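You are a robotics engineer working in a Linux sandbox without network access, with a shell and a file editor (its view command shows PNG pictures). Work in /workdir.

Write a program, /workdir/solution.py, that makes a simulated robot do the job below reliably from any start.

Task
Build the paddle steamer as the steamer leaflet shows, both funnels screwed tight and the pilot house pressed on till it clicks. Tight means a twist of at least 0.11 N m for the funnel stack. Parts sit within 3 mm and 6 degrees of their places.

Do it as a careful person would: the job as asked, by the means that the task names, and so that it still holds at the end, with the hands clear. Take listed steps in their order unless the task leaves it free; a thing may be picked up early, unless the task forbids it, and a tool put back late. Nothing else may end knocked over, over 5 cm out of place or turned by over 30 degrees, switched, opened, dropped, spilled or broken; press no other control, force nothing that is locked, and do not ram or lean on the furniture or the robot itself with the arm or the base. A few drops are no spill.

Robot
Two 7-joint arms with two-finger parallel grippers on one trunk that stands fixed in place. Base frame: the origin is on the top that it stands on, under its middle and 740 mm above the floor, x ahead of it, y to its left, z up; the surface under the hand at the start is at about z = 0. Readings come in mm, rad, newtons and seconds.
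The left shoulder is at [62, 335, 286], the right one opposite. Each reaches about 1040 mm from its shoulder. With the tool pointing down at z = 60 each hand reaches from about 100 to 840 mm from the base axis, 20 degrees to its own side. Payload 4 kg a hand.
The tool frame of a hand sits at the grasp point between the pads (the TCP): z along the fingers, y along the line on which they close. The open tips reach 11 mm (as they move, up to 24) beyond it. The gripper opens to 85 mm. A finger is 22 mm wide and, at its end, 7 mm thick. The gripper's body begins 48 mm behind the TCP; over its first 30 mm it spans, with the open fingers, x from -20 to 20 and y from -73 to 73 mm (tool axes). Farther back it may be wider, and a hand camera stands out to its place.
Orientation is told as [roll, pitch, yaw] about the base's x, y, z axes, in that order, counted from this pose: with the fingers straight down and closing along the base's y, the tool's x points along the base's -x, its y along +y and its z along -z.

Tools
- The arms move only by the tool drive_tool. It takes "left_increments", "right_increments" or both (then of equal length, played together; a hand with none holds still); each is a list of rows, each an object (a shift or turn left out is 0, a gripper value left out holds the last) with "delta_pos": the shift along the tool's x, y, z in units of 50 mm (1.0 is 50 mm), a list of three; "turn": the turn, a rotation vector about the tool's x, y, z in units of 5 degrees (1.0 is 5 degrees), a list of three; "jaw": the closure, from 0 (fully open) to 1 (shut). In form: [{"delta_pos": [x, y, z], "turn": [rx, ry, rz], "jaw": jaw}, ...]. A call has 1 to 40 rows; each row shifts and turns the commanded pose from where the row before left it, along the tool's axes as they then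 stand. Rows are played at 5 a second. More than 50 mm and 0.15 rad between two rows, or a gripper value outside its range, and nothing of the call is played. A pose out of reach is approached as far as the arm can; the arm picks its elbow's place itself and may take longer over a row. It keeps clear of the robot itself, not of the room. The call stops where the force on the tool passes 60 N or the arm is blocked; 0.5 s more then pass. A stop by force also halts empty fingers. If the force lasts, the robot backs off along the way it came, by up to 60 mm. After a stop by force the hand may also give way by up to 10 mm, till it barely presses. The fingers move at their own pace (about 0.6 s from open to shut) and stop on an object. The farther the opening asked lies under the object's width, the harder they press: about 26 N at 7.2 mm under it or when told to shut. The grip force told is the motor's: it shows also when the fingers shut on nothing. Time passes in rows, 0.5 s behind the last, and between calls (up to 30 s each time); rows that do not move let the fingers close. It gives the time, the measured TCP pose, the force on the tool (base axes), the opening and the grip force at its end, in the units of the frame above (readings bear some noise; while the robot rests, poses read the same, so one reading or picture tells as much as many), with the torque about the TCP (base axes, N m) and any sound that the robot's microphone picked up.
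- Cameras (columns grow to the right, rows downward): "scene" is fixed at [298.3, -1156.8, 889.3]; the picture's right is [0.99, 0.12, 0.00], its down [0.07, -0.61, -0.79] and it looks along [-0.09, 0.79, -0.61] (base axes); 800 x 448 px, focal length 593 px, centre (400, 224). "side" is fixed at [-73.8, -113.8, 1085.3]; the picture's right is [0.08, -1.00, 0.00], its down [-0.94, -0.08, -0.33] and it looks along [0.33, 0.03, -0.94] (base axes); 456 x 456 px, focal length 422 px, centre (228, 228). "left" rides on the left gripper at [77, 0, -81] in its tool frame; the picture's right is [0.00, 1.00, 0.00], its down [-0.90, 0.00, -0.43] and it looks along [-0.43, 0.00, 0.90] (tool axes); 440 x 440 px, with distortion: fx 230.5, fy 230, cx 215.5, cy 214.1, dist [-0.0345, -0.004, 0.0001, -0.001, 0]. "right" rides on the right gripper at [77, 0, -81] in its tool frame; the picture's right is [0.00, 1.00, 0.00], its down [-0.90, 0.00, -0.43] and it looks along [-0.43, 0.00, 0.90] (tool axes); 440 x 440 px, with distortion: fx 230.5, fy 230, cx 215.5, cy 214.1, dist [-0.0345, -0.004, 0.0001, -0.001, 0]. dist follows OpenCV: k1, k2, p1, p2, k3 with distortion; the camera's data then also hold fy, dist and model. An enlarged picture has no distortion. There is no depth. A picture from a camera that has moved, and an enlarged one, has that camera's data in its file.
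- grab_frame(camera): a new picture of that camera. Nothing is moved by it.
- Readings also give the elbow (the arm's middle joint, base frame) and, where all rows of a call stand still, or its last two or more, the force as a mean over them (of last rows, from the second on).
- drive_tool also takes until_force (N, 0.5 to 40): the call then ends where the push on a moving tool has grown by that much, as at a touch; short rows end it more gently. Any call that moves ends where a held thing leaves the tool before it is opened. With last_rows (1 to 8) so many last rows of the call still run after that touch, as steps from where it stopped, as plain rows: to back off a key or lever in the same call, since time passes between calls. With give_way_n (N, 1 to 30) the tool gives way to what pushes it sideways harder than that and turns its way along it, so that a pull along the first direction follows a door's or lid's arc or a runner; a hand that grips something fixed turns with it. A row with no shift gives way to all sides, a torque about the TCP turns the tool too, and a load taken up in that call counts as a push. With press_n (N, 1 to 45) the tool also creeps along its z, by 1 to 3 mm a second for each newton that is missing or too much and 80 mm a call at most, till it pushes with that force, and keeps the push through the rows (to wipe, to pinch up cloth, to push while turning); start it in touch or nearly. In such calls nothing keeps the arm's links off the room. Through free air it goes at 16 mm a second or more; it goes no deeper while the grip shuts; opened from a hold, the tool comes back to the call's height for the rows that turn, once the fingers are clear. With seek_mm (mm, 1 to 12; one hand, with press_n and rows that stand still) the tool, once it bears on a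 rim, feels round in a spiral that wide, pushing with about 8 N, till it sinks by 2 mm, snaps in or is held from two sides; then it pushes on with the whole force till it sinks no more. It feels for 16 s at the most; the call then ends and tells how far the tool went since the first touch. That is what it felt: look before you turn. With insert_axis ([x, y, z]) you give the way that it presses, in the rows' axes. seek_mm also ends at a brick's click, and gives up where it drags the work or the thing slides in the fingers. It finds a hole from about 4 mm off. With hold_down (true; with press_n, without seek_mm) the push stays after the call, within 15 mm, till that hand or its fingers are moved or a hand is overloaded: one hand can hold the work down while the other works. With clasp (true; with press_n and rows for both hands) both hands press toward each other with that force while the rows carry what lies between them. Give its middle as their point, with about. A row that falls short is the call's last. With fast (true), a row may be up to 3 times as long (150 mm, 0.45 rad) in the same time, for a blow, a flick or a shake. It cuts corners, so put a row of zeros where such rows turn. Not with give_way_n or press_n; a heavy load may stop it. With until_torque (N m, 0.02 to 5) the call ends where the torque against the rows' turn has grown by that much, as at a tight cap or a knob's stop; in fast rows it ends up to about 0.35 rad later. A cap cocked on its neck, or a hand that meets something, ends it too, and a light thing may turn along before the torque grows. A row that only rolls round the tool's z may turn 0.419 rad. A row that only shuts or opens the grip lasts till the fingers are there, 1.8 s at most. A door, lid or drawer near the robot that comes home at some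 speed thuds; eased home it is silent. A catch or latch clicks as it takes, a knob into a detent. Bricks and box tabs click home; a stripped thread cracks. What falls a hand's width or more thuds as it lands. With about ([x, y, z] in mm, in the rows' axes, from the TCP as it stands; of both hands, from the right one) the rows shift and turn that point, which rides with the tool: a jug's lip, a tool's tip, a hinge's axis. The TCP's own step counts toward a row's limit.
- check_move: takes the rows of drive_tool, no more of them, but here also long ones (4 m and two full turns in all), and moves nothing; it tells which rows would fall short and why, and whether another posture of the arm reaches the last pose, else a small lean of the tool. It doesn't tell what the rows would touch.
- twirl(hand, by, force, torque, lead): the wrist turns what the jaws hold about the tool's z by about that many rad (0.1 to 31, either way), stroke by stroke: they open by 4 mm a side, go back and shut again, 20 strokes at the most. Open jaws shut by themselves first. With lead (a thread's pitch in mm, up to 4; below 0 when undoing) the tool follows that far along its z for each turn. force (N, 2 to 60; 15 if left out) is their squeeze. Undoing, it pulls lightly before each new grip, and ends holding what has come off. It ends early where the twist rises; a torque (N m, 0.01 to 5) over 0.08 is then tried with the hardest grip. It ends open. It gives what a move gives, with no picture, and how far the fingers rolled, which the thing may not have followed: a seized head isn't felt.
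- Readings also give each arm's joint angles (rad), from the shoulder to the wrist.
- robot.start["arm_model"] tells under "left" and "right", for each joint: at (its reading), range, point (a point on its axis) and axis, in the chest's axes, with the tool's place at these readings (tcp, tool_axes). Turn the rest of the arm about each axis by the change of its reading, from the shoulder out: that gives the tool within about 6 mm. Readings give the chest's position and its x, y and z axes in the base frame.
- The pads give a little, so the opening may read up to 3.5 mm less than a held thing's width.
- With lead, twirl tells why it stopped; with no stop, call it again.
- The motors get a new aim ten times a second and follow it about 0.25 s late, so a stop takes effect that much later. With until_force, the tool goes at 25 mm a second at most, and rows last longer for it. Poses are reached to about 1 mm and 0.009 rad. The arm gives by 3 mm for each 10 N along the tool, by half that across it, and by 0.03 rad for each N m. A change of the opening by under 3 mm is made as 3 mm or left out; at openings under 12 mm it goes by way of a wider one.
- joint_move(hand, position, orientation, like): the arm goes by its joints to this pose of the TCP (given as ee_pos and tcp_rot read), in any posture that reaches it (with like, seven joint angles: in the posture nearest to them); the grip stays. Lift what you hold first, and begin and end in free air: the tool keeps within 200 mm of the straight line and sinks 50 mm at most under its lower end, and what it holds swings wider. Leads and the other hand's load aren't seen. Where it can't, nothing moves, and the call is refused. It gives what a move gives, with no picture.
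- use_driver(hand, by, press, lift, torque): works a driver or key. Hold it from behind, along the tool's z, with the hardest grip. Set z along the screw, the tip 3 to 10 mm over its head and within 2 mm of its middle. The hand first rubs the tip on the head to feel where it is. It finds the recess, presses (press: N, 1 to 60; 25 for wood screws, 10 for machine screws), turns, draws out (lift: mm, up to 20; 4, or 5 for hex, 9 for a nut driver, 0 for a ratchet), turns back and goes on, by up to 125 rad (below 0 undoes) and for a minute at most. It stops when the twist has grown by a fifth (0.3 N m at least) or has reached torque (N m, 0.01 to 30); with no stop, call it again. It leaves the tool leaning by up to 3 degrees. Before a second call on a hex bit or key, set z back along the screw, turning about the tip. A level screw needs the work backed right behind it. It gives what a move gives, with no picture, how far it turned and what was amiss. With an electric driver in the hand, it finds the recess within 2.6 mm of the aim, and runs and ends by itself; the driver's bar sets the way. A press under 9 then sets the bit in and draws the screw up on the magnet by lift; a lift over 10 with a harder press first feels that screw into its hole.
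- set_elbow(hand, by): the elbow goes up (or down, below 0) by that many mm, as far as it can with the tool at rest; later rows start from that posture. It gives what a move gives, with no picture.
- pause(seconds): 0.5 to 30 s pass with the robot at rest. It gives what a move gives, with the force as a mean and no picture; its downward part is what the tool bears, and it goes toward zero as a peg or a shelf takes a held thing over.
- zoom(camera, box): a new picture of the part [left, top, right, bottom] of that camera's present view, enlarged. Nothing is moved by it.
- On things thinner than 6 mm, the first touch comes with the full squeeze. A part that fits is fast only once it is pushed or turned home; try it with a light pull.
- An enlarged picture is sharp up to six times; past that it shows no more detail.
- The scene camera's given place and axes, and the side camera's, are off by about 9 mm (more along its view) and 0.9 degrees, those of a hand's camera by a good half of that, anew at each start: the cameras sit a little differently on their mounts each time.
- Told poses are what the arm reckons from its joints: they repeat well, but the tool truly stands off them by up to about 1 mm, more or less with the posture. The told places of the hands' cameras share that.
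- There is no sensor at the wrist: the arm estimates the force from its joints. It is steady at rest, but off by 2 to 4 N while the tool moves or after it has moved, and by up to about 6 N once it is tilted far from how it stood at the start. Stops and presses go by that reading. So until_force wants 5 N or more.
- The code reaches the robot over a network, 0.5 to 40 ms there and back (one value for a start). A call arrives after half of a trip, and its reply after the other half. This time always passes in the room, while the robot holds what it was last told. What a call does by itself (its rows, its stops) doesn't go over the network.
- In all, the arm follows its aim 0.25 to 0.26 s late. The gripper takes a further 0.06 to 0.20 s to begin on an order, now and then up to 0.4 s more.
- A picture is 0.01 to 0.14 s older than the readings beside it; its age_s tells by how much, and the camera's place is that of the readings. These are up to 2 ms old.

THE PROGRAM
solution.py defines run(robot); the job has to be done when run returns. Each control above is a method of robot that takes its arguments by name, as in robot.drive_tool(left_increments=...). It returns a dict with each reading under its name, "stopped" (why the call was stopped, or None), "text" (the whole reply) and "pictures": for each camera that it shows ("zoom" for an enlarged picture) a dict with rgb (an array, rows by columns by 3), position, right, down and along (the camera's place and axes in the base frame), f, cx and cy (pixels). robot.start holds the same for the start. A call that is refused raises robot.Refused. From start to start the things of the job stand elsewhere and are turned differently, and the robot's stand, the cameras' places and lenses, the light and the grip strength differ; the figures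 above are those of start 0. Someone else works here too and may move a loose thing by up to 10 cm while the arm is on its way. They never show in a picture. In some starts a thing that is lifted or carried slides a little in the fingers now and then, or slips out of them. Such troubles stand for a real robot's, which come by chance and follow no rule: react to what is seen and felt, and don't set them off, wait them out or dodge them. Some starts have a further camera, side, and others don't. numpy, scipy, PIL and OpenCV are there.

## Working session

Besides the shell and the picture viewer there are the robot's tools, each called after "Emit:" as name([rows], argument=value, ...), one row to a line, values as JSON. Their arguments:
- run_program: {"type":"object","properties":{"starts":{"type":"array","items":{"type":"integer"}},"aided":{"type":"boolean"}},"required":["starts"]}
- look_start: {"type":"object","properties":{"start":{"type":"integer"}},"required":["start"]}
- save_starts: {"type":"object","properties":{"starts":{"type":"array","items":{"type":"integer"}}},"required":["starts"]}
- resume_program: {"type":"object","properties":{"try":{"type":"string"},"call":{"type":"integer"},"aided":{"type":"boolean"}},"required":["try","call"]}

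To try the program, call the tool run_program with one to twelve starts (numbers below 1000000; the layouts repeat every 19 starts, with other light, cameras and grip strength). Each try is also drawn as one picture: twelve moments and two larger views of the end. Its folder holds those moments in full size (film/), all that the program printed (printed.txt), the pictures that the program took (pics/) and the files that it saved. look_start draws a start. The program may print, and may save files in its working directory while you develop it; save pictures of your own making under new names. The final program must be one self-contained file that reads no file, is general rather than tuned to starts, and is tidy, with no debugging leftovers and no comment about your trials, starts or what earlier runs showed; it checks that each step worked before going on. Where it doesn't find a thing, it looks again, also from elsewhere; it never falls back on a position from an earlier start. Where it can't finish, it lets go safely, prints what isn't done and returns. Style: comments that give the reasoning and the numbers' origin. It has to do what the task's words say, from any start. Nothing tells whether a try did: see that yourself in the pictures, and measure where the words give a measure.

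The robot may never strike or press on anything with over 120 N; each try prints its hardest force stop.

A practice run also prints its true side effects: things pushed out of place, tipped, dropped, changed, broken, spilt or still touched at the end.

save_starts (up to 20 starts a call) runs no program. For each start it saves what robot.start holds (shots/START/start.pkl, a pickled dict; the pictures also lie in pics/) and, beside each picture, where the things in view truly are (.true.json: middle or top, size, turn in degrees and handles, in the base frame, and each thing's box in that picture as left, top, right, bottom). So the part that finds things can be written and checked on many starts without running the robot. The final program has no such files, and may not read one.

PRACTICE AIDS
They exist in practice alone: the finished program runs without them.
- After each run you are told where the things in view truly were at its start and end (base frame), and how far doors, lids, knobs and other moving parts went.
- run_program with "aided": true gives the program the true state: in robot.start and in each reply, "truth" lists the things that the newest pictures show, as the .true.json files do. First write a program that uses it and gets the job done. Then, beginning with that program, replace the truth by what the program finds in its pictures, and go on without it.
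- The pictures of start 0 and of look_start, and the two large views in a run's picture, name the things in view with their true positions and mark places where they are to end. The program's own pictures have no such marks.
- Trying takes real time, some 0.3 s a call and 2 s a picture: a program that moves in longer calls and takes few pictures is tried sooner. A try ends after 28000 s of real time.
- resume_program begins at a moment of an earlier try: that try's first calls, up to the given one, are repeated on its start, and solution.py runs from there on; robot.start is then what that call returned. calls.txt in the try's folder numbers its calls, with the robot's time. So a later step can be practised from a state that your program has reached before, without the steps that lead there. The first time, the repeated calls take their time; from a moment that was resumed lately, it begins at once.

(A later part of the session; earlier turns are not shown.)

```bash
cd /workdir; cat dev/appendix.py dev/build.py dev/lib.py dev/tr.sh dev/lg.sh dev/ev.py dev/sub.py
```

```text
# ---- development only: logging ----
import pickle, time, traceback
np.set_printoptions(precision=2, suppress=True, linewidth=200)
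_LOG, _VIEWS, _EVENTS, _S = open('log.txt', 'w', buffering=1), [], [], dict(t=0, n=0, depth=0, truth=[], quiet=0)
_KINDS = dict(HULL=HULL, TRAY=TRAY, WHEEL=WHEEL, BARREL=BARREL, FUNNEL=FUNNEL, HOUSE=HOUSE, FLAGSTAFF=FLAGSTAFF, SALOON=SALOON, DECK=DECK, BERTH=BERTH, ROOF=ROOF)
def _name(x): return next((k for k, v in _KINDS.items() if v is x or v.shape is x), 'HULL')
def _say(*a): print(f"{_S['n']:4d} {_S['t']:6.1f} " + ' ' * _S['depth'] + ' '.join(map(str, a)), file=_LOG)
def _sol(s): return s and (s.poses.astype('f4'), s.halves.astype('f4'), s.round)
def _p(T): return f"{T[:3,3].round(1)} zyz{Rotation.from_matrix(T[:3,:3]@rot(Y,1e-6)).as_euler('ZYZ',degrees=True).round(1)}"
def _d(A, B): return (difference(A, B) * [1, 1, 1, 57.3, 57.3, 57.3]).round(2)
def _show(x):
    if isinstance(x, Thing): return f"{_name(x.kind)}@{x.middle.round()}"
    if isinstance(x, Kind): return _name(x)
    if isinstance(x, Arm): return x.name
    if isinstance(x, Plan): return f"plan {x.arm.name} cost {x.cost:.1f} w{x.width} tip{(x.tool@[0,0,tip_reach(x.width),1])[:3].round(1)} tilt{tilt(x.tool):.0f} {'direct' if x.goal is None else _p(x.goal)}"
    if isinstance(x, np.ndarray): return _p(x) if x.shape == (4, 4) else str(x.round(3)) if x.size < 8 else '..'
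    if isinstance(x, (list, Solids, dict)): return '..'
    if isinstance(x, tuple): return ' '.join(map(_show, x))
    return f"{x:.2f}" if isinstance(x, float) else str(x)
_View = View
class View(_View):
    def __init__(self, arm, picture, screen):
        _View.__init__(self, arm, picture, screen)
        self.index = len(_VIEWS)
        _VIEWS.append(dict(arm=arm.name, tool=arm.tool, picture={k: v for k, v in picture.items() if k != 'rgb'}, screen=_sol(screen), n=_S['n']))
_fit, _support, _find = fit, support, find
def fit(shape, T, views, span, others, prior=None, ground=None, calibrate=False):
    cal = {v.arm.name: (v.arm.camera_error, v.arm.balance) for v in views}
    out = _fit(shape, T, views, span, others, prior, ground, calibrate)
    _S['fit'] = f"e{len(_EVENTS)} fit {_name(shape)} v{views[0].index}-{views[-1].index} span{span:.0f} moved{_d(out[0], T)} share {out[1]:.2f}"
    _EVENTS.append(dict(kind=_name(shape), T=T, views=[v.index for v in views], span=span, others=_sol(others), prior=prior, ground=_sol(ground), calibrate=calibrate, out=out, cal=cal))
    if calibrate: _say(_S['fit'], views[-1].arm.camera_error * [1, 1, 1, 57.3, 57.3, 57.3])
    return out
def support(kind, T, share, views, others):
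    out = _support(kind, T, share, views, others)
    seen, matched = paint_seen(kind.shape, T, views, others)
    _say('~' * _S['quiet'] + _S['fit'], f"merit {out:.2f}", ' '.join(f"{i}:{b/a:.2f}" for i, (a, b) in enumerate(zip(seen, matched)) if a > .04 * seen.sum()))
    return out
def find(kind, views, known, room, rng):
    _S['quiet'] += 1
    T = _find(kind, views, known, room, rng)
    _S['quiet'] -= 1
    _EVENTS.append(dict(find=_name(kind), views=[v.index for v in views], known=[(_name(t.kind), t.pose) for t in known], room=_sol(room), out=T, cal={v.arm.name: (v.arm.camera_error, v.arm.balance) for v in views}))
    _say(f"e{len(_EVENTS)-1} find", _name(kind), None if T is None else f"{Thing(kind, T).middle.round(1)} {_p(T)}")
    return T
_call = Robot.call
class _Spy:
    def __init__(s, robot): s.r, s.start, s.Refused = robot, robot.start, robot.Refused
    def __getattr__(s, k):
        def f(**a):
            try: _S['reply'] = getattr(s.r, k)(**a); return _S['reply']
            except s.Refused as e: _S['why'] = f"{e} {({k: np.round(v, 2) for k, v in a.items() if k in ('position', 'orientation', 'like')})}"; raise
        return f
def call(self, arm, control, **arguments):
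    _S['n'] += 1; _S['reply'] = None; aim = arm.aim; t0 = _S['t']
    try: return _call(self, arm, control, **arguments)
    finally:
        reply = _S['reply']
        if reply is None: _say('REFUSED', control, _S.get('why'), arm.joints)
        else:
            _S['t'] = reply.get('t', _S['t'])
            if control != 'zoom':
                extra = {k: (np.round(v, 2) if isinstance(v, list) else v) for k, v in arguments.items() if k not in ('hand', 'position', 'orientation', 'like') and 'incr' not in k}
                odd = [l for l in reply['text'].split('\n') if not l.startswith(('left_', 'right_', 't:', 'chest')) and 'joints allow a turn' not in l]
                _say('>', control[:5], arm.name[0], len(arguments.get(arm.name + '_increments', [])), extra or '', arm.tool[:3, 3], f"tilt{tilt(arm.tool):.0f} gap{arm.gap:.1f} F{arm.force} M{arm.moment}",
                     f"err{_d(arm.tool, aim)[:3]}" if control == 'drive_tool' else '', ('STOP ' + reply['stopped'][:200]) if reply['stopped'] else '', '|', ' / '.join(odd).replace(reply['stopped'] or '@@', '')[:600])
                _S.setdefault('keys', set()).update(reply)
Robot.call = call
_STATES = []
def _state(b): _STATES.append(dict(room=_sol(b.room), things=[(_name(t.kind), t.pose, t.seat, t.lost) for t in b.things], arms=[dict(joints=a.joints, tool=a.tool, aim=a.aim, gap=a.gap, grip=a.grip, width=a.width, held=a.held and b.things.index(a.held)) for a in b.arms]))
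def _wrap(cls, name):
    f = getattr(cls, name)
    def g(self, *a, **k):
        _say('#', name, *map(_show, a)); _S['depth'] += 1; t0 = time.process_time()
        try: out = f(self, *a, **k)
        except Exception as e:
            if not hasattr(e, 'said'): _say('!!', name, type(e).__name__, e, f's{len(_STATES)}'); e.said = 1; _state(self)
            raise
        finally: _S['depth'] -= 1
        if out is not None: _say('=', name, _show(out), f"cpu{time.process_time()-t0:.0f}")
        return out
    setattr(cls, name, g)
for _n in ('calibrate', 'search', 'regain'): _wrap(Scout, _n)
for _c in (Handler, Builder):
    for _n in [n for n in vars(_c) if not n.startswith('_') and n not in ('lower', 'over', 'confirm', 'push', 'on_guide', 'offset', 'advance', 'check_grip') and callable(vars(_c)[n])]: _wrap(_c, _n)
_check = Handler.check_grip
def check_grip(self, arm):
    g, n = arm.grip, len(_EVENTS); _S['quiet'] += 1
    try: _check(self, arm)
    finally: _S['quiet'] -= 1
    _say(f"e{n}+{len(_EVENTS)-n-1} grip", _name(arm.held.kind), 'change', _d(arm.grip, g), f"share {_EVENTS[n]['out'][1]:.2f} best {max(e['out'][1] for e in _EVENTS[n:]):.2f}")
Handler.check_grip = check_grip
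_run = run
def run(robot):
    try: _run(_Spy(robot))
    except Exception:
        _say(traceback.format_exc()); print(traceback.format_exc()[-600:])
    finally:
        _say('keys', [k for k in _S.get('keys', ()) if not k.startswith(('left', 'right'))], 'cpu', time.process_time())
        pickle.dump(dict(views=_VIEWS, events=_EVENTS, states=_STATES), open('events.pkl', 'wb'))
import glob,sys
s=''.join(open(f).read().rstrip('\n')+'\n'+('\n' if not f.endswith('i_build.py') else '') for f in sorted(glob.glob('/workdir/src/*.py')))
import re
s=re.sub(r'\n{4,}','\n\n\n',s)
if 'final' not in sys.argv:
    s+=open('/workdir/dev/appendix.py').read()
    for f in sys.argv[1:]: s+=open(f).read()
compile(s,'solution.py','exec');open('/workdir/solution.py','w').write(s);print(len(s.splitlines()),'lines')
import sys,pickle,glob,time,json,os;sys.path.insert(0,'/workdir/dev')
for _f in sorted(glob.glob('/workdir/src/*.py')): exec(compile(open(_f).read(),_f,'exec'))
from showtag import grid
np.set_printoptions(precision=2,suppress=True,linewidth=200)
RUNS=sorted(glob.glob('/workdir/runs/00[89]_*'))
KINDS={'steamer hull':HULL,'saloon block':SALOON,'promenade deck':DECK,'berth block':BERTH,'steamer roof':ROOF,'paddle wheel':WHEEL,'toy barrel':BARREL,'toy flagstaff':FLAGSTAFF,'funnel stack':FUNNEL,'pilot house':HOUSE,'fittings board':TRAY,'deck board':TRAY}
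def loadviews(r):
    n=int(r.split('start')[1]);st=pickle.load(open(f'/workdir/shots/{n%19}/start.pkl','rb'));arms={h:Arm(st,h) for h in ('left','right')};out=[];last=None
    for a in arms.values(): a.joints=PARKED.copy();a.tool=a.forward(a.joints)[2]
    for s in pickle.load(open(r+'/shots.pkl','rb')):
        a=arms[s['hand']]
        if np.abs(a.joints-s['q']).max()>.01: a.tool=pose(*s['pose']);a.joints=np.array(s['q'])
        a.gap=s['gap'];v=View(a,s['zoom'],arms['left'].column+arms['right'].column);v.tag=s['tag'];out.append(v)
    for a in arms.values(): a.balance=colour_balance([v for v in out if v.arm is a and v.tag=='tile'])
    return arms,out,pickle.load(open(r+'/truth.pkl','rb'))
def overlay(v,items,k=1,gamma=.8,crop=None):
    im=(255*(v.rgb/255.)**gamma).astype('u1');im=cv2.resize(im,None,fx=k,fy=k,interpolation=2)
    for sh,T in items:
        m=v.edges(sh,T,1,Solids())
        if m is None: continue
        for u in v.project(m[0])[0]: cv2.circle(im,tuple(int(x) for x in ((u+.5)*k-.5)*16),10,(0,255,255),-1,cv2.LINE_AA,4)
    return im
KS=dict(HULL=HULL, TRAY=TRAY, WHEEL=WHEEL, BARREL=BARREL, FUNNEL=FUNNEL, HOUSE=HOUSE, FLAGSTAFF=FLAGSTAFF, SALOON=SALOON, DECK=DECK, BERTH=BERTH, ROOF=ROOF)
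def dd(A,B): return (difference(A,B)*[1,1,1,57.3,57.3,57.3]).round(2)
class Run:
    def __init__(s,name):
        s.dir=sorted(glob.glob(f'/workdir/runs/*{name}'))[-1];d=pickle.load(open(s.dir+'/events.pkl','rb'));s.V,s.E=d['views'],d['events']
        s.files=sorted(glob.glob(s.dir+'/pics/*_zoom.png'),key=lambda f:int(os.path.basename(f).split('_')[0]));s.n=int(s.dir.split('start')[1])
        st=pickle.load(open(f'/workdir/shots/{s.n%19}/start.pkl','rb'));s.arms={h:Arm(st,h) for h in ('left','right')};s.cache={}
        for e in s.E:
            for h,(c,b) in e['cal'].items(): s.arms[h].camera_error,s.arms[h].balance=c,b
    def view(s,i):
        if i not in s.cache:
            d=s.V[i];a=s.arms[d['arm']];a.tool=d['tool'];s.cache[i]=View(a,dict(d['picture'],rgb=cv2.imread(s.files[i])[...,::-1].copy()),Solids(*d['screen']))
        return s.cache[i]
    def args(s,k):
        e=s.E[k]
        return KS[e['kind']].shape,e['T'],[s.view(i) for i in e['views']],e['span'],Solids(*e['others']),e['prior'],e['ground'] and Solids(*e['ground'])
    def draw(s,k,which=None,T=None,z=1):
        e=s.E[k];out=[]
        for i in (e['views'] if which is None else np.array(e['views'])[which]):
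            v=s.view(i);im=(255*(v.rgb/255.)**.75).astype('u1');im=cv2.resize(im,None,fx=z,fy=z,interpolation=2)
            if 'find' in e: items=[(KS[n].shape,P,Solids()) for n,P in e['known']]+([(KS[e['find']].shape,e['out'],Solids())] if e['out'] is not None else [])
            else: items=[(KS[e['kind']].shape,e['out'][0] if T is None else T,Solids(*e['others']))]
            for sh,P,o in items:
                m=v.edges(sh,P,1,o)
                if m is None: continue
                for u,off,w,sc in zip(v.project(m[0])[0],m[2],m[3],m[4]): cv2.circle(im,tuple(int(x) for x in ((u+.5)*z-.5)*16),16,(0,255,255) if abs(off)<max(sc,.4) and w>.2 else (255,0,255),-1,cv2.LINE_AA,4)
            cv2.putText(im,f'e{k} v{i}',(4,16),0,.55,(255,255,0),1);out.append(im)
        return out
def builder(R,k):
    "a Builder in the state of snapshot k"
    d=pickle.load(open(R.dir+'/events.pkl','rb'))['states'][k]
    class Fake: start=pickle.load(open(f'/workdir/shots/{R.n%19}/start.pkl','rb'));Refused=KeyError
    b=Builder(Fake);b.room=Solids(*[np.array(x,float) for x in d['room']])
    for n,T,seat,lost in d['things']: t=Thing(KS[n],T);t.seat,t.lost=seat,lost;b.things.append(t)
    b.hull=b.things[0]
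    for a,s in zip(b.arms,d['arms']):
        vars(a).update(s);a.held=None if s['held'] is None else b.things[s['held']]
    return b
#!/bin/bash
# troubles and steps, one line a run
for r in "$@"; do for d in runs/$r*; do echo -n "${d#runs/}: "; grep -E '!!|# build_in|seek_mm|Traceback' $d/log.txt | sed -E 's/^ *([0-9]+) +[0-9.]+ +# build_in (...).*/\2/; s/^ *([0-9]+) +[0-9.]+ +> .*seek_mm.*/[\1 seek]/; s/^ *([0-9]+) +[0-9.]+ +!! ([a-z_]+) (Trouble|NoWay) (the )?(.*)/[\1 \2: \5]/' | tr '\n' ' ' | cut -c1-${W:-1500}; echo; done; done
#!/bin/bash
# lg.sh run from to [width]: log lines by call number, without inner fits and joint moves
grep -v '~' runs/$1/log.txt | awk -v a=$2 -v b=$3 '$1>=a && $1<=b' | grep -v '> joint.* | *$' | sed -E 's/ M\[[^]]*\]//; s/ +/ /g; s/\[ /[/g; s/ \]/]/g; s/ \| *$//; s/ cpu0//; s/zyz\[0. 0. 0.\]//; s/\{.until_force.: ([0-9]+).0\}/u\1/; s/STOP stopped in row ([0-9]+): the force on the tool changed by as much as was asked[^|]*/TOUCH\1/' | cut -c1-${4:-200}
# usage: ev.py cols run e12 e13:-1 v44 [run2 ...]
exec(open('/workdir/dev/lib.py').read())
ims=[]
for a in sys.argv[2:]:
    if 'start' in a: R=Run(a)
    elif a[0]=='e': k,*w=a[1:].split(':');ims+=R.draw(int(k),[int(x) for x in w] or None)
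    else: ims.append((255*(R.view(int(a[1:])).rgb/255.)**.75).astype('u1'))
grid(ims,int(sys.argv[1]),size=int(os.environ.get('S',0)) or None)
def sub(f,a,b,n=1):
    f=f if '/' in f else __import__('glob').glob(f'/workdir/src/{f}_*.py')[0]
    s=open(f).read()
    assert s.count(a)>=1,(f,a)
    assert n==0 or s.count(a)==n,(f,a,s.count(a))
    open(f,'w').write(s.replace(a,b))
def between(f,a,b,new):
    "replace from the start of a up to (not including) b; b=None: to the end"
    f=f if '/' in f else __import__('glob').glob(f'/workdir/src/{f}_*.py')[0]
    s=open(f).read()
    assert s.count(a)==1,(f,a,s.count(a))
    i=s.index(a);j=len(s) if b is None else s.index(b,i+1)
    open(f,'w').write(s[:i]+new+s[j:])
```

```bash
cd /workdir; bash dev/tr.sh 014; grep -n -A0 'twirl' runs/014_start*/log.txt | cut -c1-900
```

```text
014_start0: BAR BAR WHE SAL DEC BER [259 side_look: hull is not where it was s0] ROO FUN FUN [436 inspect: hull is not where it was s1] FLA HOU [516 reach: pilot house is not where it was s2] [646 build_in: pilot house could not be built in s3] 

014_start2: BAR BAR WHE [132 pick_up: paddle wheel slipped out of the fingers s0] SAL [217 fit_on: left arm can't get there s1] [230 set_down: there is no free place for the saloon block s2] [242 set_down: there is no free place for the saloon block s3] [254 set_down: there is no free place for the saloon block s4] [266 set_down: there is no free place for the saloon block s5] [278 set_down: there is no free place for the saloon block s6] [290 set_down: there is no free place for the saloon block s7] [302 set_down: there is no free place for the saloon block s8] [314 set_down: there is no free place for the saloon block s9] [326 set_down: there is no free place for the saloon block s10] [326 build_in: saloon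 block could not be built in s11] 

014_start4: BAR [97 reach: barrel is not where it was s0] [109 pick_up: jaws did not close well on the barrel s1] [118 pick_up: jaws did not close well on the barrel s2] [123 reach: barrel is not where it was s3] [130 reach: barrel is not where it was s4] [138 reach: barrel is not where it was s5] [143 plan: there is no room to take hold of the barrel s6] [151 reach: barrel is not where it was s7] [160 reach: barrel is not where it was s8] [160 build_in: barrel could not be built in s9] 

014_start5: BAR BAR WHE SAL [192 fit_on: left arm can't get there s0] DEC BER ROO FUN FUN [503 inspect: hull is not where it was s1] FLA HOU [579 set_down: pilot house slipped out of the fingers s2] [656 side_look: hull is not where it was s3] [674 search: pilot house slipped out of the fingers s4] [758 search: hull is nowhere to be seen s5] [841 search: hull is nowhere to be seen s6] [923 search: hull is nowhere to be seen s7] [1006 search: hull is nowhere to be seen s8] [1006 build_in: pilot house could not be built in s9] 

runs/014_start0/log.txt:651: 373  560.1   > twirl r 0 {'by': 31.0, 'force': 15, 'torque': 0.17, 'lead': 3.0} [365.2 -40.  156.6] tilt1 gap38.4 F[-1.  -1.9  0. ] M[0.37 0.02 0.06]   | fingers rolled: 17.977 / strokes: 6
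runs/014_start0/log.txt:652: 374  583.8   > twirl r 0 {'by': 31.0, 'force': 15, 'torque': 0.17, 'lead': 3.0} [364.9 -39.7 156.2] tilt1 gap38.4 F[-0.5 -0.6 -1.2] M[ 0.15 -0.03  0.23]  STOP the twist at the wrist rose to the torque asked for | fingers rolled: 0.925 / strokes: 3 / stopped: 
--
runs/014_start0/log.txt:735: 430  731.9   > twirl l 0 {'by': 31.0, 'force': 15, 'torque': 0.17, 'lead': 3.0} [313.7 -29.4 159.8] tilt0 gap38.0 F[-0.6  0.4  0.4] M[-0.05 -0.2   0.04]   | fingers rolled: 16.581 / strokes: 6
runs/014_start0/log.txt:736: 431  758.4   > twirl l 0 {'by': 31.0, 'force': 15, 'torque': 0.17, 'lead': 3.0} [314.  -28.5 159.1] tilt1 gap38.4 F[-0.4  2.3 -0.9] M[-0.24 -0.2  -0.03]  STOP the twist at the wrist rose to the torque asked for | fingers rolled: 2.513 / strokes: 3 / stopped: 
--
runs/014_start5/log.txt:724: 444  627.2   > twirl r 0 {'by': 31.0, 'force': 15, 'torque': 0.17, 'lead': 3.0} [324.2  52.5 162.8] tilt1 gap38.5 F[ 0.6  1.1 -0.6] M[-0.13  0.    0.03]   | fingers rolled: 15.359 / strokes: 6
runs/014_start5/log.txt:725: 445  663.2   > twirl r 0 {'by': 31.0, 'force': 15, 'torque': 0.17, 'lead': 3.0} [324.6  52.1 161.5] tilt1 gap38.5 F[ 0.2  1.8 -0.3] M[-0.25 -0.07 -0.03]  STOP the twist at the wrist rose to the torque asked for | fingers rolled: 3.473 / strokes: 4 / stopped: 
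--
runs/014_start5/log.txt:804: 497  799.9   > twirl r 0 {'by': 31.0, 'force': 15, 'torque': 0.17, 'lead': 3.0} [274.2  36.7 159.8] tilt2 gap38.0 F[ 0.2  1.4 -1.6] M[-0.21 -0.04  0.07]   | fingers rolled: 14.486 / strokes: 6
runs/014_start5/log.txt:805: 498  837.3   > twirl r 0 {'by': 31.0, 'force': 15, 'torque': 0.17, 'lead': 3.0} [274.1  37.6 158.2] tilt2 gap38.5 F[ 0.7  1.9 -0.3] M[-0.17  0.09  0.06]  STOP the twist at the wrist rose to the torque asked for | fingers rolled: 4.712 / strokes: 4 / stopped: 
```

```bash
cd /workdir; bash dev/lg.sh 014_start0 372 445 190; ls runs/014_start0 runs/014_start0/film
```

```text
 372 495.0 e587+9 grip FUNNEL change [-0.3 0.3 0.01 -0.22 -0.38 -0.] share 0.91 best 0.91
 372 495.0 # tighten right
 373 560.1 > twirl r 0 {'by': 31.0, 'force': 15, 'torque': 0.17, 'lead': 3.0} [365.2 -40. 156.6] tilt1 gap38.4 F[-1. -1.9 0.] | fingers rolled: 17.977 / strokes: 6
 374 583.8 > twirl r 0 {'by': 31.0, 'force': 15, 'torque': 0.17, 'lead': 3.0} [364.9 -39.7 156.2] tilt1 gap38.4 F[-0.5 -0.6 -1.2] STOP the twist at the wrist rose to the torque asked for | f
 374 583.8 # inspect right FUNNEL@[364. -40. 122.]
 376 585.0 > drive r 3 [364.7 -39.6 199.4] tilt1 gap38.4 F[0.1 -1.1 -1.2] err[-0.2 0.1 0.01]
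 379 585.0 e597 fit FUNNEL v206-209 span3 moved[1.03 -0.27 0.67 0.09 0.15 -0.] share 0.95 merit 1.24 7:0.93 9:0.56
 379 585.0 e598 fit HULL v206-209 span6 moved[0.84 16.98 -0.13 -0.17 -0.02 -18.45] share 0.73 merit 0.99 2:0.48 4:0.86
 379 585.0 e599 fit HULL v206-209 span6 moved[-10.25 12.4 0.19 0.01 -0.02 -8.36] share 0.15 merit 0.00 2:0.40
 379 585.0 # build_in FUNNEL [-2. 0. 96.] 
 379 585.0 # plan FUNNEL@[272. -230. 20.] [-2. 0. 96.] 
 379 585.0 = plan plan right cost 9.5 w22 tip[-3. 0. 28.2] tilt60 [220. -180. 0.] 
 379 585.0 # pick_up FUNNEL@[272. -230. 20.] plan right cost 9.5 w22 tip[-3. 0. 28.2] tilt60 [220. -180. 0.] 
 379 585.0 # reach FUNNEL@[272. -230. 20.] plan right cost 9.5 w22 tip[-3. 0. 28.2] tilt60 [220. -180. 0.] 
 382 592.7 e600 fit FUNNEL v210-210 span6 moved[-0.59 -2.82 1.01 -0.07 0.01 0.17] share 0.60 merit 1.09 7:1.00 9:0.96
 382 592.7 e601 fit FUNNEL v210-210 span6 moved[-0.01 0. 0.16 -0.12 0.03 0.2] share 0.90 merit 1.37 7:0.99 9:0.93
 382 592.7 e602 fit FUNNEL v210-210 span6 moved[0.22 1.51 -0.27 0.02 -0. -0.02] share 0.34 merit 0.00 7:0.00 9:0.82
 382 592.7 e603 fit FUNNEL v210-210 span6 moved[0.02 2.09 5.19 3.51 -0.65 0.49] share 0.33 merit 0.00 7:0.00 9:0.77
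 383 598.8 > drive r 27 u12 [274.9 -216.5 69.5] tilt31 gap38.0 F[0. -1.4 0.1] err[-0.05 0.08 -0.17]
 384 598.8 e604 fit FUNNEL v210-211 span4 moved[0.02 -0.33 6.35 -0.01 0. -0.02] share 0.73 merit 1.17 7:1.00 9:0.87
 384 598.8 e605 fit FUNNEL v210-211 span4 moved[0.36 0.77 0.23 -0.02 0. 0.06] share 0.91 merit 1.35 7:1.00 9:0.86
 385 601.0 > drive r 8 u12 [275.2 -215.5 37.9] tilt31 gap38.0 F[1.4 -0.9 0.3] err[-0.07 0.3 0.18]
 386 601.0 e607 fit FUNNEL v210-212 span4 moved[-0.09 0.07 7.59 -0.15 0.03 -0.04] share 0.76 merit 1.19 7:1.00 9:0.85
 386 601.0 e608 fit FUNNEL v210-212 span4 moved[-0.04 0.15 0.3 0.01 -0.01 0.02] share 0.90 merit 1.32 7:0.99 9:0.83
 387 602.3 > drive r 1 [275.2 -215.4 38.1] tilt31 gap21.6 F[1.3 -0.7 0.7] err[-0.07 0.4 0.38]
 388 602.3 e610+9 grip FUNNEL change [0.31 -0.6 -0.23 0. 0.24 0.] share 0.82 best 0.85
 389 604.0 > drive r 4 [275. -215.4 52.8] tilt31 gap21.6 F[1.3 -1.1 1.2] err[-0.27 0.4 0.08]
 390 606.1 > drive r 8 [275.5 -215.7 207.9] tilt30 gap21.6 F[0.3 -0.6 -1.4] err[0.23 0.1 0.52]
 390 606.1 # set_down right
 395 616.7 e620+2 grip FUNNEL change [-0.04 0.16 0.18 0.01 -0.39 0.01] share 0.93 best 0.95
 396 623.7 > drive r 32 u12 [239. -179.3 59.6] tilt60 gap21.6 F[-1. 0.7 -1.3] err[1.23 0.32 -0.49]
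 397 623.7 e623+9 grip FUNNEL change [-0.41 -0.02 -0.02 -0.04 -0.46 -0.06] share 0.92 best 0.92
 398 625.4 > drive r 4 u12 [239.5 -178.7 43.9] tilt61 gap21.6 F[-0.5 -0.6 -0.1] err[1.63 0.85 -0.39]
 398 625.4 # feel_down right [237.9 -179.5 37.3] zyz[-179.8 119.2 179.9] 0
 399 627.6 > drive r 10 u8 [240.1 -178.6 40.9] tilt61 gap21.6 F[-0.4 0.3 -0.3] err[2.23 0.95 5.61] STOP stopped in row 8 (right hand): the force on the tool changed by as much as was asked; 
 399 627.6 = feel_down 3.61
 399 627.6 # let_go right
 400 628.7 > drive r 1 [240.1 -178.6 40.8] tilt61 gap38.4 F[-0.4 -0.1 -0.9] err[0. 0. -0.1]
 400 628.7 # plan FUNNEL@[222. -179. 27.] [-2. 0. 96.] 
 400 628.7 = plan plan left cost 7.1 w26 tip[-0. 0. 37.] tilt0 direct
 400 628.7 # pick_up FUNNEL@[222. -179. 27.] plan left cost 7.1 w26 tip[-0. 0. 37.] tilt0 direct
 400 628.7 # reach FUNNEL@[222. -179. 27.] plan left cost 7.1 w26 tip[-0. 0. 37.] tilt0 direct
 401 631.0 > drive r 8 [239.6 -178.8 197.6] tilt61 gap38.4 F[-0.5 -0.9 -1.] err[-0.5 -0.2 -0.03]
 406 644.0 e633 fit FUNNEL v216-216 span6 moved[0.51 1.83 0.84 -0.11 -0.02 -0.68] share 0.95 merit 1.35 9:0.82
 406 644.0 e634 fit FUNNEL v216-216 span6 moved[0.51 1.17 0.47 -0.97 0.11 -0.13] share 0.90 merit 1.31 9:0.82
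 406 644.0 e635 fit FUNNEL v216-216 span6 moved[-0.13 4.02 -0.03 0.02 0.01 0.03] share 0.23 merit 0.00 7:0.00 9:0.78
 406 644.0 e636 fit FUNNEL v216-216 span6 moved[2.5 -6.47 24.2 16.39 4.19 -0.57] share 0.67 merit 1.16 9:0.97
 407 649.0 > drive l 21 u12 [221.8 -176.9 87.5] tilt0 gap42.3 F[0.4 0.7 1.8] err[-0.99 0.18 -0.24]
 408 649.0 e637 fit FUNNEL v216-217 span4 moved[0.08 -0.25 1.36 -0.12 -0.03 -0.56] share 0.91 merit 1.34 7:0.65 9:0.87
 408 649.0 e638 fit FUNNEL v216-217 span4 moved[0.14 -0.48 0.63 -0.31 -0.08 -0.04] share 0.90 merit 1.34 7:0.64 9:0.88
 409 651.1 > drive l 7 u12 [222.1 -177.3 61.7] tilt0 gap42.3 F[-1.4 2. 0.9] err[-0.75 -0.03 -0.19]
 410 651.1 e640 fit FUNNEL v216-218 span4 moved[-0.03 -0.08 1.21 -0.16 -0.02 0.21] share 0.90 merit 1.34 7:0.71 9:0.89
 410 651.1 e641 fit FUNNEL v216-218 span4 moved[-0.02 -0.29 -0.12 -0.34 -0.01 -0.03] share 0.90 merit 1.34 7:0.70 9:0.89
 411 652.3 > drive l 1 [222.2 -177.3 62.1] tilt0 gap25.5 F[-2.1 2. 1.4] err[-0.65 -0.03 0.21]
 412 652.3 e643+9 grip FUNNEL change [-0.04 0.04 0.32 -0.1 0.12 0.] share 0.85 best 0.85
 413 654.1 > drive l 4 [221.8 -176.9 77.3] tilt0 gap25.5 F[0.8 1.6 0.9] err[-1.05 0.37 0.41]
 414 656.4 > drive l 9 [222.4 -176.1 238.6] tilt0 gap25.5 F[0.9 0.6 -0.4] err[-0.45 1.17 0.42]
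 414 656.4 # fit_on left [-2. 0. 96.] 
 415 658.2 # side_look left HULL@[311. -31. 54.]
 418 659.3 e653 fit HULL v220-221 span6 moved[1.41 2.36 0.25 0.02 -0.04 -0.06] share 0.86 merit 1.32 2:0.92 4:0.87
 418 659.3 e654 fit HULL v220-221 span6 moved[-1.51 2.85 0.19 -0.03 -0.02 -0.11] share 0.36 merit 0.00 2:0.62 4:0.06
 419 660.9 = side_look ..
 420 660.9 e655+9 grip FUNNEL change [0.08 -0.6 0.18 -0.11 -0.4 0.] share 0.89 best 0.90
 422 660.9 e665 fit HULL v220-224 span4 moved[0.09 -0.24 0.14 -0.03 -0.01 -0.02] share 0.87 merit 1.26 2:0.78 4:0.87
 423 664.5 > drive l 13 u12 [313.5 -30.3 175.7] tilt0 gap25.5 F[0.7 0. 0.4] err[-0.07 -0.29 0.22]
 424 664.5 e667+9 grip FUNNEL change [0.09 -0.1 -0.11 0.01 0.1 -0.] share 0.91 best 0.91
 426 664.5 e677 fit HULL v220-227 span4 moved[-0.05 0.14 0.38 -0.03 -0.03 0.01] share 0.89 merit 1.34 2:0.92 4:0.87
 427 665.8 > drive l 1 u12 [313.6 -30.4 173.4] tilt0 gap25.5 F[2. 0.2 0.] err[0.19 -0.47 0.8]
 427 665.8 # feel_down left [313.4 -29.9 157.6] zyz[32.6 179.8 -107.4] 12
 428 668.6 > drive l 18 u8 [313.8 -29.9 167.1] tilt0 gap25.5 F[-1. 0.8 0.] err[0.39 0.03 11.5] STOP stopped in row 11 (left hand): the force on the tool changed by as much as was asked; the 
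 428 668.6 = feel_down 9.50
 429 668.6 e679+9 grip FUNNEL change [0.07 -0.2 0.25 0.14 0.1 -0.] share 0.89 best 0.89
 429 668.6 # tighten left
 430 731.9 > twirl l 0 {'by': 31.0, 'force': 15, 'torque': 0.17, 'lead': 3.0} [313.7 -29.4 159.8] tilt0 gap38.0 F[-0.6 0.4 0.4] | fingers rolled: 16.581 / strokes: 6
 431 758.4 > twirl l 0 {'by': 31.0, 'force': 15, 'torque': 0.17, 'lead': 3.0} [314. -28.5 159.1] tilt1 gap38.4 F[-0.4 2.3 -0.9] STOP the twist at the wrist rose to the torque asked for | fin
 431 758.4 # inspect left FUNNEL@[315. -29. 123.]
 433 759.5 > drive l 3 [313.7 -28.7 200.5] tilt1 gap38.4 F[-0.7 0.4 -0.6] err[-0.3 -0.2 0.68]
 436 759.5 e689 fit FUNNEL v229-232 span3 moved[-0.01 1.65 0.54 -0.03 -0.12 0.] share 0.95 merit 1.24 7:0.93 9:0.56
 436 759.5 e690 fit HULL v229-232 span6 moved[-10.47 5.89 -0.06 -0.2 -0.01 -4.69] share 0.09 merit 0.00 2:0.13 4:0.00
 436 759.5 e691 fit HULL v229-232 span6 moved[-0.08 1.22 -0.05 -0.02 -0. -5.42] share 0.05 merit 0.00 2:0.15 4:0.00
 436 759.5 !! inspect Trouble the hull is not where it was s1
 436 759.5 # regain HULL@[313. -29. 54.]
 436 759.5 # search HULL [312.79 -28.78 54.48] ..
 443 774.4 e698 find HULL [312.8 -28.5 74.7] [312.7 -28.6 0.2] zyz[80.6 0.1 50.]
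 443 774.4 = search [312.7 -28.6 0.2] zyz[80.6 0.1 50.] cpu4
 443 774.4 # build_in FLAGSTAFF [144. 0. 24.] 
 443 774.4 # plan FLAGSTAFF@[327. -253. 45.] [144. 0. 24.] 
 443 774.4 = plan plan right cost 6.4 w14 tip[0. 0. 6.] tilt0 direct cpu1
 443 774.4 # pick_up FLAGSTAFF@[327. -253. 45.] plan right cost 6.4 w14 tip[0. 0. 6.] tilt0 direct
 443 774.4 # reach FLAGSTAFF@[327. -253. 45.] plan right cost 6.4 w14 tip[0. 0. 6.] tilt0 direct
 445 782.1 e699 fit FLAGSTAFF v235-235 span6 moved[-0.14 0.25 -0.08 -0.02 0.01 0.4] share 0.86 merit 1.28 4:0.89 7:0.71
 445 782.1 e700 fit FLAGSTAFF v235-235 span6 moved[0. 0.22 -0.04 -0.02 0.08 0.37] share 0.86 merit 1.27 4:0.88 7:0.70
 445 782.1 e701 fit FLAGSTAFF v235-235 span6 moved[-9.69 7.45 -0.09 0.01 0.04 29.42] share 0.65 merit 0.00 4:0.76 7:0.00
 445 782.1 e702 fit FLAGSTAFF v235-235 span6 moved[-8.97 4.42 1.31 1.14 9.98 11.25] share 0.24 merit 0.00 4:0.84 7:0.14
 445 782.1 e703 fit FLAGSTAFF v235-235 span6 moved[0.58 -0.89 -0.15 0. 0.02 -8.12] share 0.38 merit 0.00 4:0.10 7:0.63
 445 782.1 e704 fit FLAGSTAFF v235-235 span6 moved[-4.18 -0.93 0.48 -0.51 2.5 -3.36] share 0.40 merit 0.00 4:0.20 7:0.44
 445 782.1 e705 fit FLAGSTAFF v235-235 span6 moved[5.27 -3.96 -0.01 0.06 0.01 -8.34] share 0.19 merit 0.00 4:0.06 7:0.10
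 445 782.1 e706 fit FLAGSTAFF v235-235 span6 moved[-14.84 2.23 2.01 12.7 -1.79 85.99] share 0.63 merit 0.00 4:0.15 7:0.65
runs/014_start0:
calls.txt
events.pkl
film
film.png
log.txt
pics
printed.txt
solution.py

runs/014_start0/film:
00_0s.png
01_30s.png
02_76s.png
03_139s.png
04_180s.png
05_251s.png
06_318s.png
07_442s.png
08_593s.png
09_771s.png
10_1065s.png
11_1134s.png
```

```bash
cd /workdir; grep -n 'twirl' -A3 runs/014_start0/calls.txt | cut -c1-1200 | head -40; cat runs/014_start0/printed.txt | head
```

```text
373:373 560.1 s twirl
374:374 583.8 s twirl
375-375 583.9 s zoom
376-376 585.0 s drive_tool
377-377 585.0 s zoom
--
430:430 731.9 s twirl
431:431 758.4 s twirl
432-432 758.4 s zoom
433-433 759.5 s drive_tool
434-434 759.6 s zoom
Not done: the pilot house could not be built in
```

View /workdir/runs/014_start0/film.png

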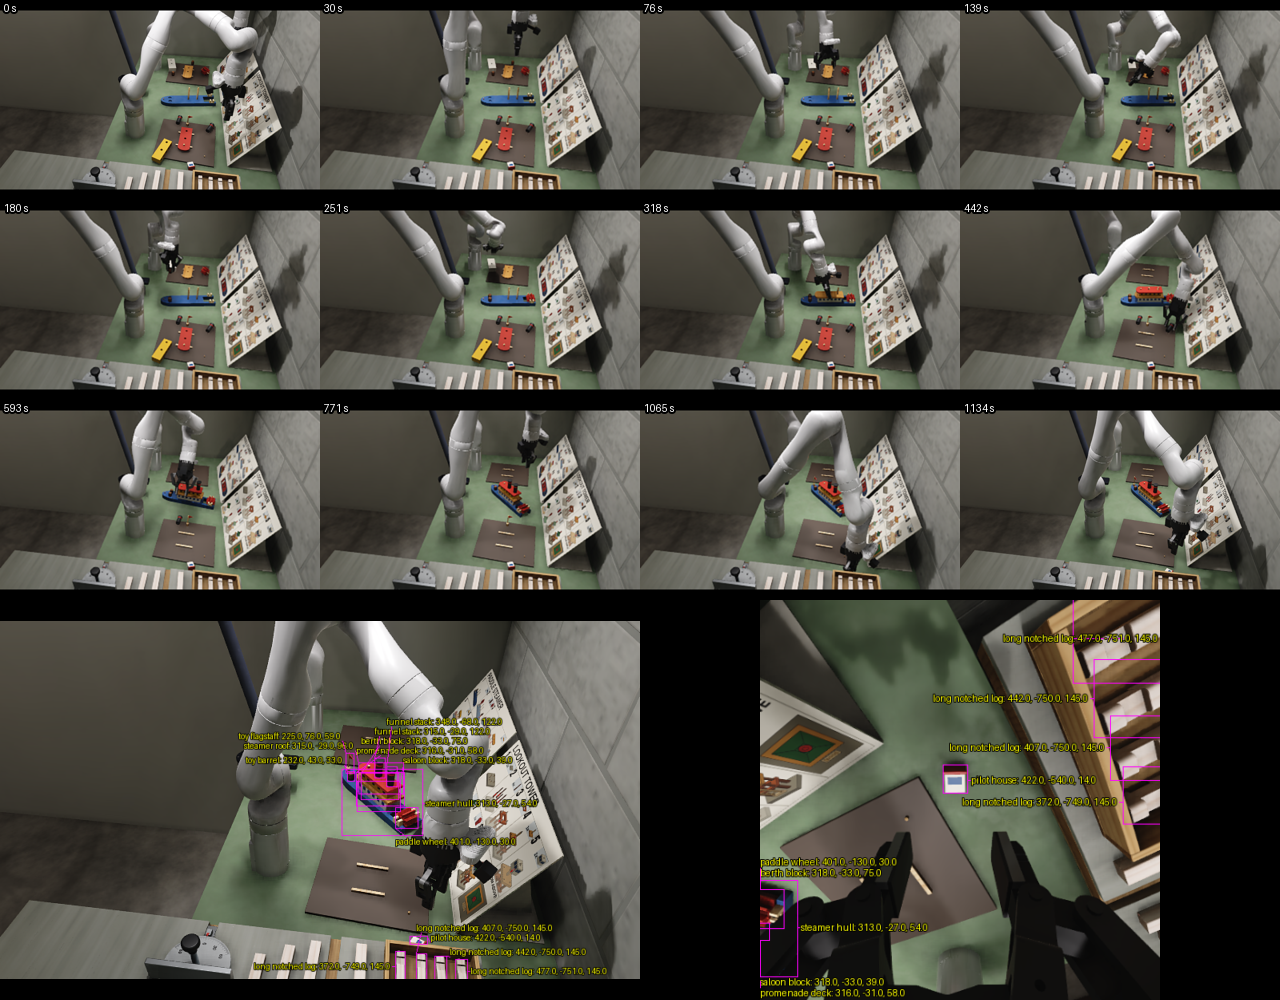

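```bash
cd /workdir; cat > solution.py <<'E'
import numpy as np
def say(tag,r,h='right'):
    odd=[l for l in r['text'].split('\n') if not l.startswith(('left_','right_','t:','chest')) and 'joints allow a turn' not in l]
    print(tag,r['t'],r[h+'_ee_pos'],'yaw',r[h+'_tcp_rot'][2],'j7',r[h+'_joint angles'][6],'gap',r[h+'_finger_gap'],'F',r[h+'_force'],'M',r[h+'_moment'],' / '.join(odd)[:300])
def truth(robot,full=False):
    r=robot.grab_frame(camera='scene')
    for t in r['truth'] if isinstance(r['truth'],list) else sum(r['truth'].values(),[]):
        if 'hull' in t['name'] or ('funnel' in t['name'] ): print('   ',t if full else {k:v for k,v in t.items() if k in('name','middle','turn')})
def run(robot):
    truth(robot,True)
    for k in range(3):
        r=robot.twirl(hand='right',by=31.0,force=15,torque=0.06,lead=3.0);say('twirl',r)
        if r['stopped']: break
    truth(robot)
    r=robot.drive_tool(right_increments=[{'jaw':0.5}]);say('open',r)
    j=r['right_joint angles'][6]
    r=robot.drive_tool(right_increments=[{'turn':[0,0,-2]}]);say('back',r)
    r=robot.drive_tool(right_increments=[{'jaw':1}]);say('shut',r)
    r=robot.drive_tool(right_increments=[{}]*5,press_n=12);say('press',r)
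    for k in range(24):
        r=robot.drive_tool(right_increments=[{'turn':[0,0,0.3]}]*2,press_n=12);say('turn',r)
        if k%6==5: truth(robot)
E
```

```text
(no output)
```

Emit:
resume_program(try="014_start0", call=372, aided=true)

```text
start 0: the program ran to its end; ended at 613 s after 36 calls; force stops 0; side effects: boat funnel is still touched; picture: runs/015_start0/film.png
truly, at the start (base frame, mm): steamer hull middle [313.0, -46.0, 54.0], turned -171.0 degrees; saloon block middle [179.0, 346.0, 24.0], turned -79.0 degrees; promenade deck middle [300.0, 271.0, 21.0], turned -93.0 degrees; berth block middle [211.0, -451.0, 22.0], turned -110.0 degrees; steamer roof middle [313.0, -361.0, 26.0], turned -95.0 degrees; paddle wheel middle [419.0, 279.0, 33.0], turned 34.0 degrees; toy barrel middle [330.0, 400.0, 24.0], turned -171.0 degrees; toy barrel middle [201.0, 228.0, 24.0], turned -26.0 degrees; toy flagstaff middle [328.0, -252.0, 44.0], turned -172.0 degrees; funnel stack middle [274.0, -229.0, 20.0], turned 165.0 degrees; funnel stack middle [436.0, -267.0, 21.0], turned 160.0 degrees; pilot house middle [346.0, -515.0, 14.0], turned -161.0 degrees; tower leaflet middle [604.0, -275.0, 133.0], turned -90.0 degrees; steamer leaflet middle [604.0, 185.0, 133.0], turned -90.0 degrees; fittings board middle [319.0, -357.0, 9.0], turned -95.0 degrees; long notched log middle [477.0, -751.0, 145.0], turned -90.0 degrees
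truly, at the end (base frame, mm): steamer hull middle [310.0, -41.0, 54.0], turned -176.0 degrees; saloon block middle [318.0, -41.0, 39.0], turned -176.0 degrees; promenade deck middle [314.0, -41.0, 58.0], turned -176.0 degrees; berth block middle [318.0, -40.0, 75.0], turned -177.0 degrees; steamer roof middle [313.0, -41.0, 96.0], turned -177.0 degrees; paddle wheel middle [445.0, -33.0, 30.0], turned -176.0 degrees; toy barrel middle [204.0, -32.0, 33.0], turned 98.0 degrees; toy barrel middle [205.0, -64.0, 33.0], turned -3.0 degrees; toy flagstaff middle [328.0, -252.0, 44.0], turned -172.0 degrees; funnel stack middle [274.0, -229.0, 20.0], turned 165.0 degrees; funnel stack middle [364.0, -38.0, 122.0], turned -109.0 degrees; pilot house middle [346.0, -515.0, 14.0], turned -161.0 degrees; steamer leaflet middle [604.0, 185.0, 133.0], turned -90.0 degrees; tower leaflet middle [604.0, -275.0, 133.0], turned -90.0 degrees; deck board middle [305.0, 274.0, 9.0], turned -93.0 degrees; fittings board middle [319.0, -357.0, 9.0], turned -95.0 degrees
truly, parts that move: mitre lock knob turns from 0 (shut) to 120 (open) degrees: -0 at the start, -0 to -0 on the way, -0 at the end
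8 j7 -0.637 gap 25.3 F [-2.9, -3.6, 10.9] M [0.34, -0.01, 0.35] 
turn 595.8 [364.9, -39.9, 155.3] yaw 2.965 j7 -0.688 gap 25.5 F [-3.2, -4.1, 12.1] M [0.33, -0.03, 0.38] 
turn 596.8 [365.0, -40.1, 154.8] yaw 2.915 j7 -0.73 gap 25.5 F [-2.4, -3.6, 11.2] M [0.36, 0.11, 0.33] 
    {'name': 'steamer hull'}
    {'name': 'funnel stack'}
    {'name': 'funnel stack'}
turn 597.7 [365.0, -40.5, 154.4] yaw 2.86 j7 -0.77 gap 25.5 F [-1.2, -2.3, 8.4] M [0.31, 0.07, 0.25] 
turn 598.6 [365.2, -40.4, 153.5] yaw 2.803 j7 -0.82 gap 25.5 F [-2.6, -3.6, 10.9] M [0.22, -0.01, 0.21] 
turn 599.5 [365.3, -40.5, 152.8] yaw 2.751 j7 -0.866 gap 25.5 F [-1.4, -5.2, 12.3] M [0.24, 0.02, 0.17] 
turn 600.5 [365.4, -40.6, 152.3] yaw 2.698 j7 -0.908 gap 25.3 F [-1.2, -4.5, 8.8] M [0.16, 0.09, 0.23] 
turn 601.4 [365.3, -40.9, 151.8] yaw 2.65 j7 -0.951 gap 25.3 F [-2.9, -4.8, 12.7] M [0.1, 0.03, 0.28] 
turn 602.3 [365.4, -41.0, 151.5] yaw 2.599 j7 -0.998 gap 25.3 F [-0.4, -4.9, 10.9] M [0.16, 0.22, 0.32] 
    {'name': 'steamer hull'}
    {'name': 'funnel stack'}
    {'name': 'funnel stack'}
turn 603.2 [364.9, -39.9, 151.2] yaw 2.546 j7 -1.038 gap 25.3 F [-1.1, -3.3, 10.1] M [0.16, 0.13, 0.34] 
turn 604.2 [364.9, -40.0, 150.7] yaw 2.498 j7 -1.077 gap 25.5 F [-1.1, -2.8, 10.0] M [0.06, 0.35, 0.32] 
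turn 605.1 [365.1, -40.2, 150.1] yaw 2.442 j7 -1.129 gap 25.5 F [-1.2, -4.0, 11.0] M [0.25, 0.1, 0.21] 
turn 606.0 [365.1, -40.3, 149.5] yaw 2.386 j7 -1.176 gap 25.5 F [-3.2, -4.6, 11.4] M [0.23, 0.04, 0.2] 
turn 606.9 [365.0, -40.5, 149.0] yaw 2.335 j7 -1.216 gap 25.3 F [-2.4, -2.8, 10.5] M [0.12, 0.08, 0.16] 
turn 607.8 [364.9, -40.6, 148.5] yaw 2.281 j7 -1.258 gap 25.3 F [-3.0, -4.2, 8.8] M [0.17, -0.07, 0.36] 
    {'name': 'steamer hull'}
    {'name': 'funnel stack'}
    {'name': 'funnel stack'}
turn 608.8 [364.9, -40.5, 147.9] yaw 2.234 j7 -1.304 gap 24.8 F [-1.2, -6.2, 12.9] M [0.4, 0.24, 0.36] 
turn 609.7 [365.0, -40.1, 147.5] yaw 2.181 j7 -1.346 gap 25.3 F [-0.8, -4.2, 10.3] M [0.35, 0.02, 0.39] 
turn 610.6 [365.1, -40.2, 146.9] yaw 2.129 j7 -1.389 gap 25.3 F [-3.3, -4.1, 11.2] M [0.21, 0.02, 0.42] 
turn 611.5 [364.9, -40.5, 146.5] yaw 2.073 j7 -1.438 gap 25.3 F [-3.5, -4.6, 9.7] M [0.46, 0.05, 0.4] 
turn 612.5 [364.7, -40.4, 145.7] yaw 2.025 j7 -1.471 gap 25.5 F [-3.1, -3.8, 11.5] M [0.36, 0.02, 0.43] 
turn 613.4 [364.6, -40.4, 145.0] yaw 1.967 j7 -1.518 gap 25.3 F [-3.0, -4.5, 9.4] M [0.21, 0.2, 0.27] 
    {'name': 'steamer hull'}
    {'name': 'funnel stack'}
    {'name': 'funnel stack'}
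```

```bash
cd /workdir; head -22 runs/015_start0/printed.txt | cut -c1-420
```

```text
    {'name': 'steamer hull', 'centre': [312.0, -47.0, 54.0], 'size': [320.0, 76.0, 108.0], 'yaw': -172.0, 'tilt': 0, 'foot_top_z': [0.0, 108.0]}
    {'name': 'funnel stack', 'centre': [274.0, -229.0, 20.0], 'size': [26.0, 26.0, 53.0], 'yaw': 165.0, 'tilt': 91, 'foot_top_z': [4.0, 36.0]}
    {'name': 'funnel stack', 'centre': [366.0, -39.0, 131.0], 'size': [26.0, 26.0, 53.0], 'yaw': -98.0, 'tilt': 0, 'foot_top_z': [105.0, 158.0]}
twirl 564.0 [364.8, -39.9, 156.5] yaw 0.747 j7 -2.761 gap 38.4 F [-0.8, -0.9, -1.8] M [0.25, 0.08, 0.04] fingers rolled: 17.977 / strokes: 6
twirl 586.7 [364.6, -40.0, 156.3] yaw 3.044 j7 -0.614 gap 38.4 F [-1.2, -1.0, -1.6] M [0.32, -0.13, 0.09] fingers rolled: 0.716 / strokes: 3 / stopped: the twist at the wrist rose to the torque asked for
    {'name': 'steamer hull'}
    {'name': 'funnel stack'}
    {'name': 'funnel stack'}
open 587.6 [364.6, -40.0, 156.3] yaw 3.044 j7 -0.614 gap 42.3 F [-1.3, -1.0, -1.7] M [0.32, -0.13, 0.09] 
back 588.5 [365.1, -39.8, 156.5] yaw -3.063 j7 -0.466 gap 42.3 F [-0.2, -1.1, -0.8] M [0.37, -0.01, 0.1] 
shut 589.6 [364.2, -40.1, 156.4] yaw -3.063 j7 -0.466 gap 25.3 F [-0.9, 0.0, -0.1] M [0.29, -0.09, 0.14] 
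press 591.1 [364.2, -40.0, 156.4] yaw -3.065 j7 -0.468 gap 25.3 F [-3.8, -2.8, 12.7] M [0.24, -0.04, 0.12] 
turn 592.1 [364.1, -40.1, 156.3] yaw -3.11 j7 -0.51 gap 25.3 F [-3.2, -3.7, 12.1] M [0.29, -0.03, 0.18] 
turn 593.1 [364.3, -40.1, 156.2] yaw 3.121 j7 -0.55 gap 25.3 F [-1.8, -3.2, 9.9] M [0.38, 0.06, 0.31] 
turn 594.0 [364.4, -40.1, 155.9] yaw 3.07 j7 -0.597 gap 25.3 F [-2.9, -3.8, 12.6] M [0.33, 0.05, 0.31] 
turn 594.9 [364.7, -39.9, 155.6] yaw 3.018 j7 -0.637 gap 25.3 F [-2.9, -3.6, 10.9] M [0.34, -0.01, 0.35] 
turn 595.8 [364.9, -39.9, 155.3] yaw 2.965 j7 -0.688 gap 25.5 F [-3.2, -4.1, 12.1] M [0.33, -0.03, 0.38] 
turn 596.8 [365.0, -40.1, 154.8] yaw 2.915 j7 -0.73 gap 25.5 F [-2.4, -3.6, 11.2] M [0.36, 0.11, 0.33] 
    {'name': 'steamer hull'}
    {'name': 'funnel stack'}
    {'name': 'funnel stack'}
turn 597.7 [365.0, -40.5, 154.4] yaw 2.86 j7 -0.77 gap 25.5 F [-1.2, -2.3, 8.4] M [0.31, 0.07, 0.25] 
```

```bash
cd /workdir; cat > solution.py <<'E'
import numpy as np
def say(tag,r,h='right'):
    odd=[l for l in r['text'].split('\n') if not l.startswith(('left_','right_','t:','chest')) and 'joints allow a turn' not in l]
    print(tag,r['t'],'z',r[h+'_ee_pos'][2],'yaw',r[h+'_tcp_rot'][2],'gap',r[h+'_finger_gap'],r[h+'_finger_force'],'F',r[h+'_force'],'Mz',r[h+'_moment'][2],' / '.join(odd)[:200])
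def truth(robot):
    r=robot.grab_frame(camera='scene')
    print('   ',[(t['centre'],t['yaw']) for t in r['truth'] if 'hull' in t['name'] or 'funnel' in t['name'] and t['centre'][2]>90])
def run(robot):
    for k in range(3):
        r=robot.twirl(hand='right',by=31.0,force=15,torque=0.05,lead=3.0);say('twirl',r)
        truth(robot)
        if r['stopped']: break
    for press,turn in ((8,2),(8,2),(8,4),(8,8),(8,8),(5,8),(3,8)):
        r=robot.drive_tool(right_increments=[{'jaw':1}]);
        r=robot.drive_tool(right_increments=[{}]*5,press_n=press);say('press',r)
        r=robot.drive_tool(right_increments=[{'turn':[0,0,0.4]}]*turn+[{}]*5,press_n=press);say('turn',r)
        r=robot.drive_tool(right_increments=[{'jaw':0.55}]+[{}]*5);say('open',r)
        truth(robot)
E
```

```text
(no output)
```

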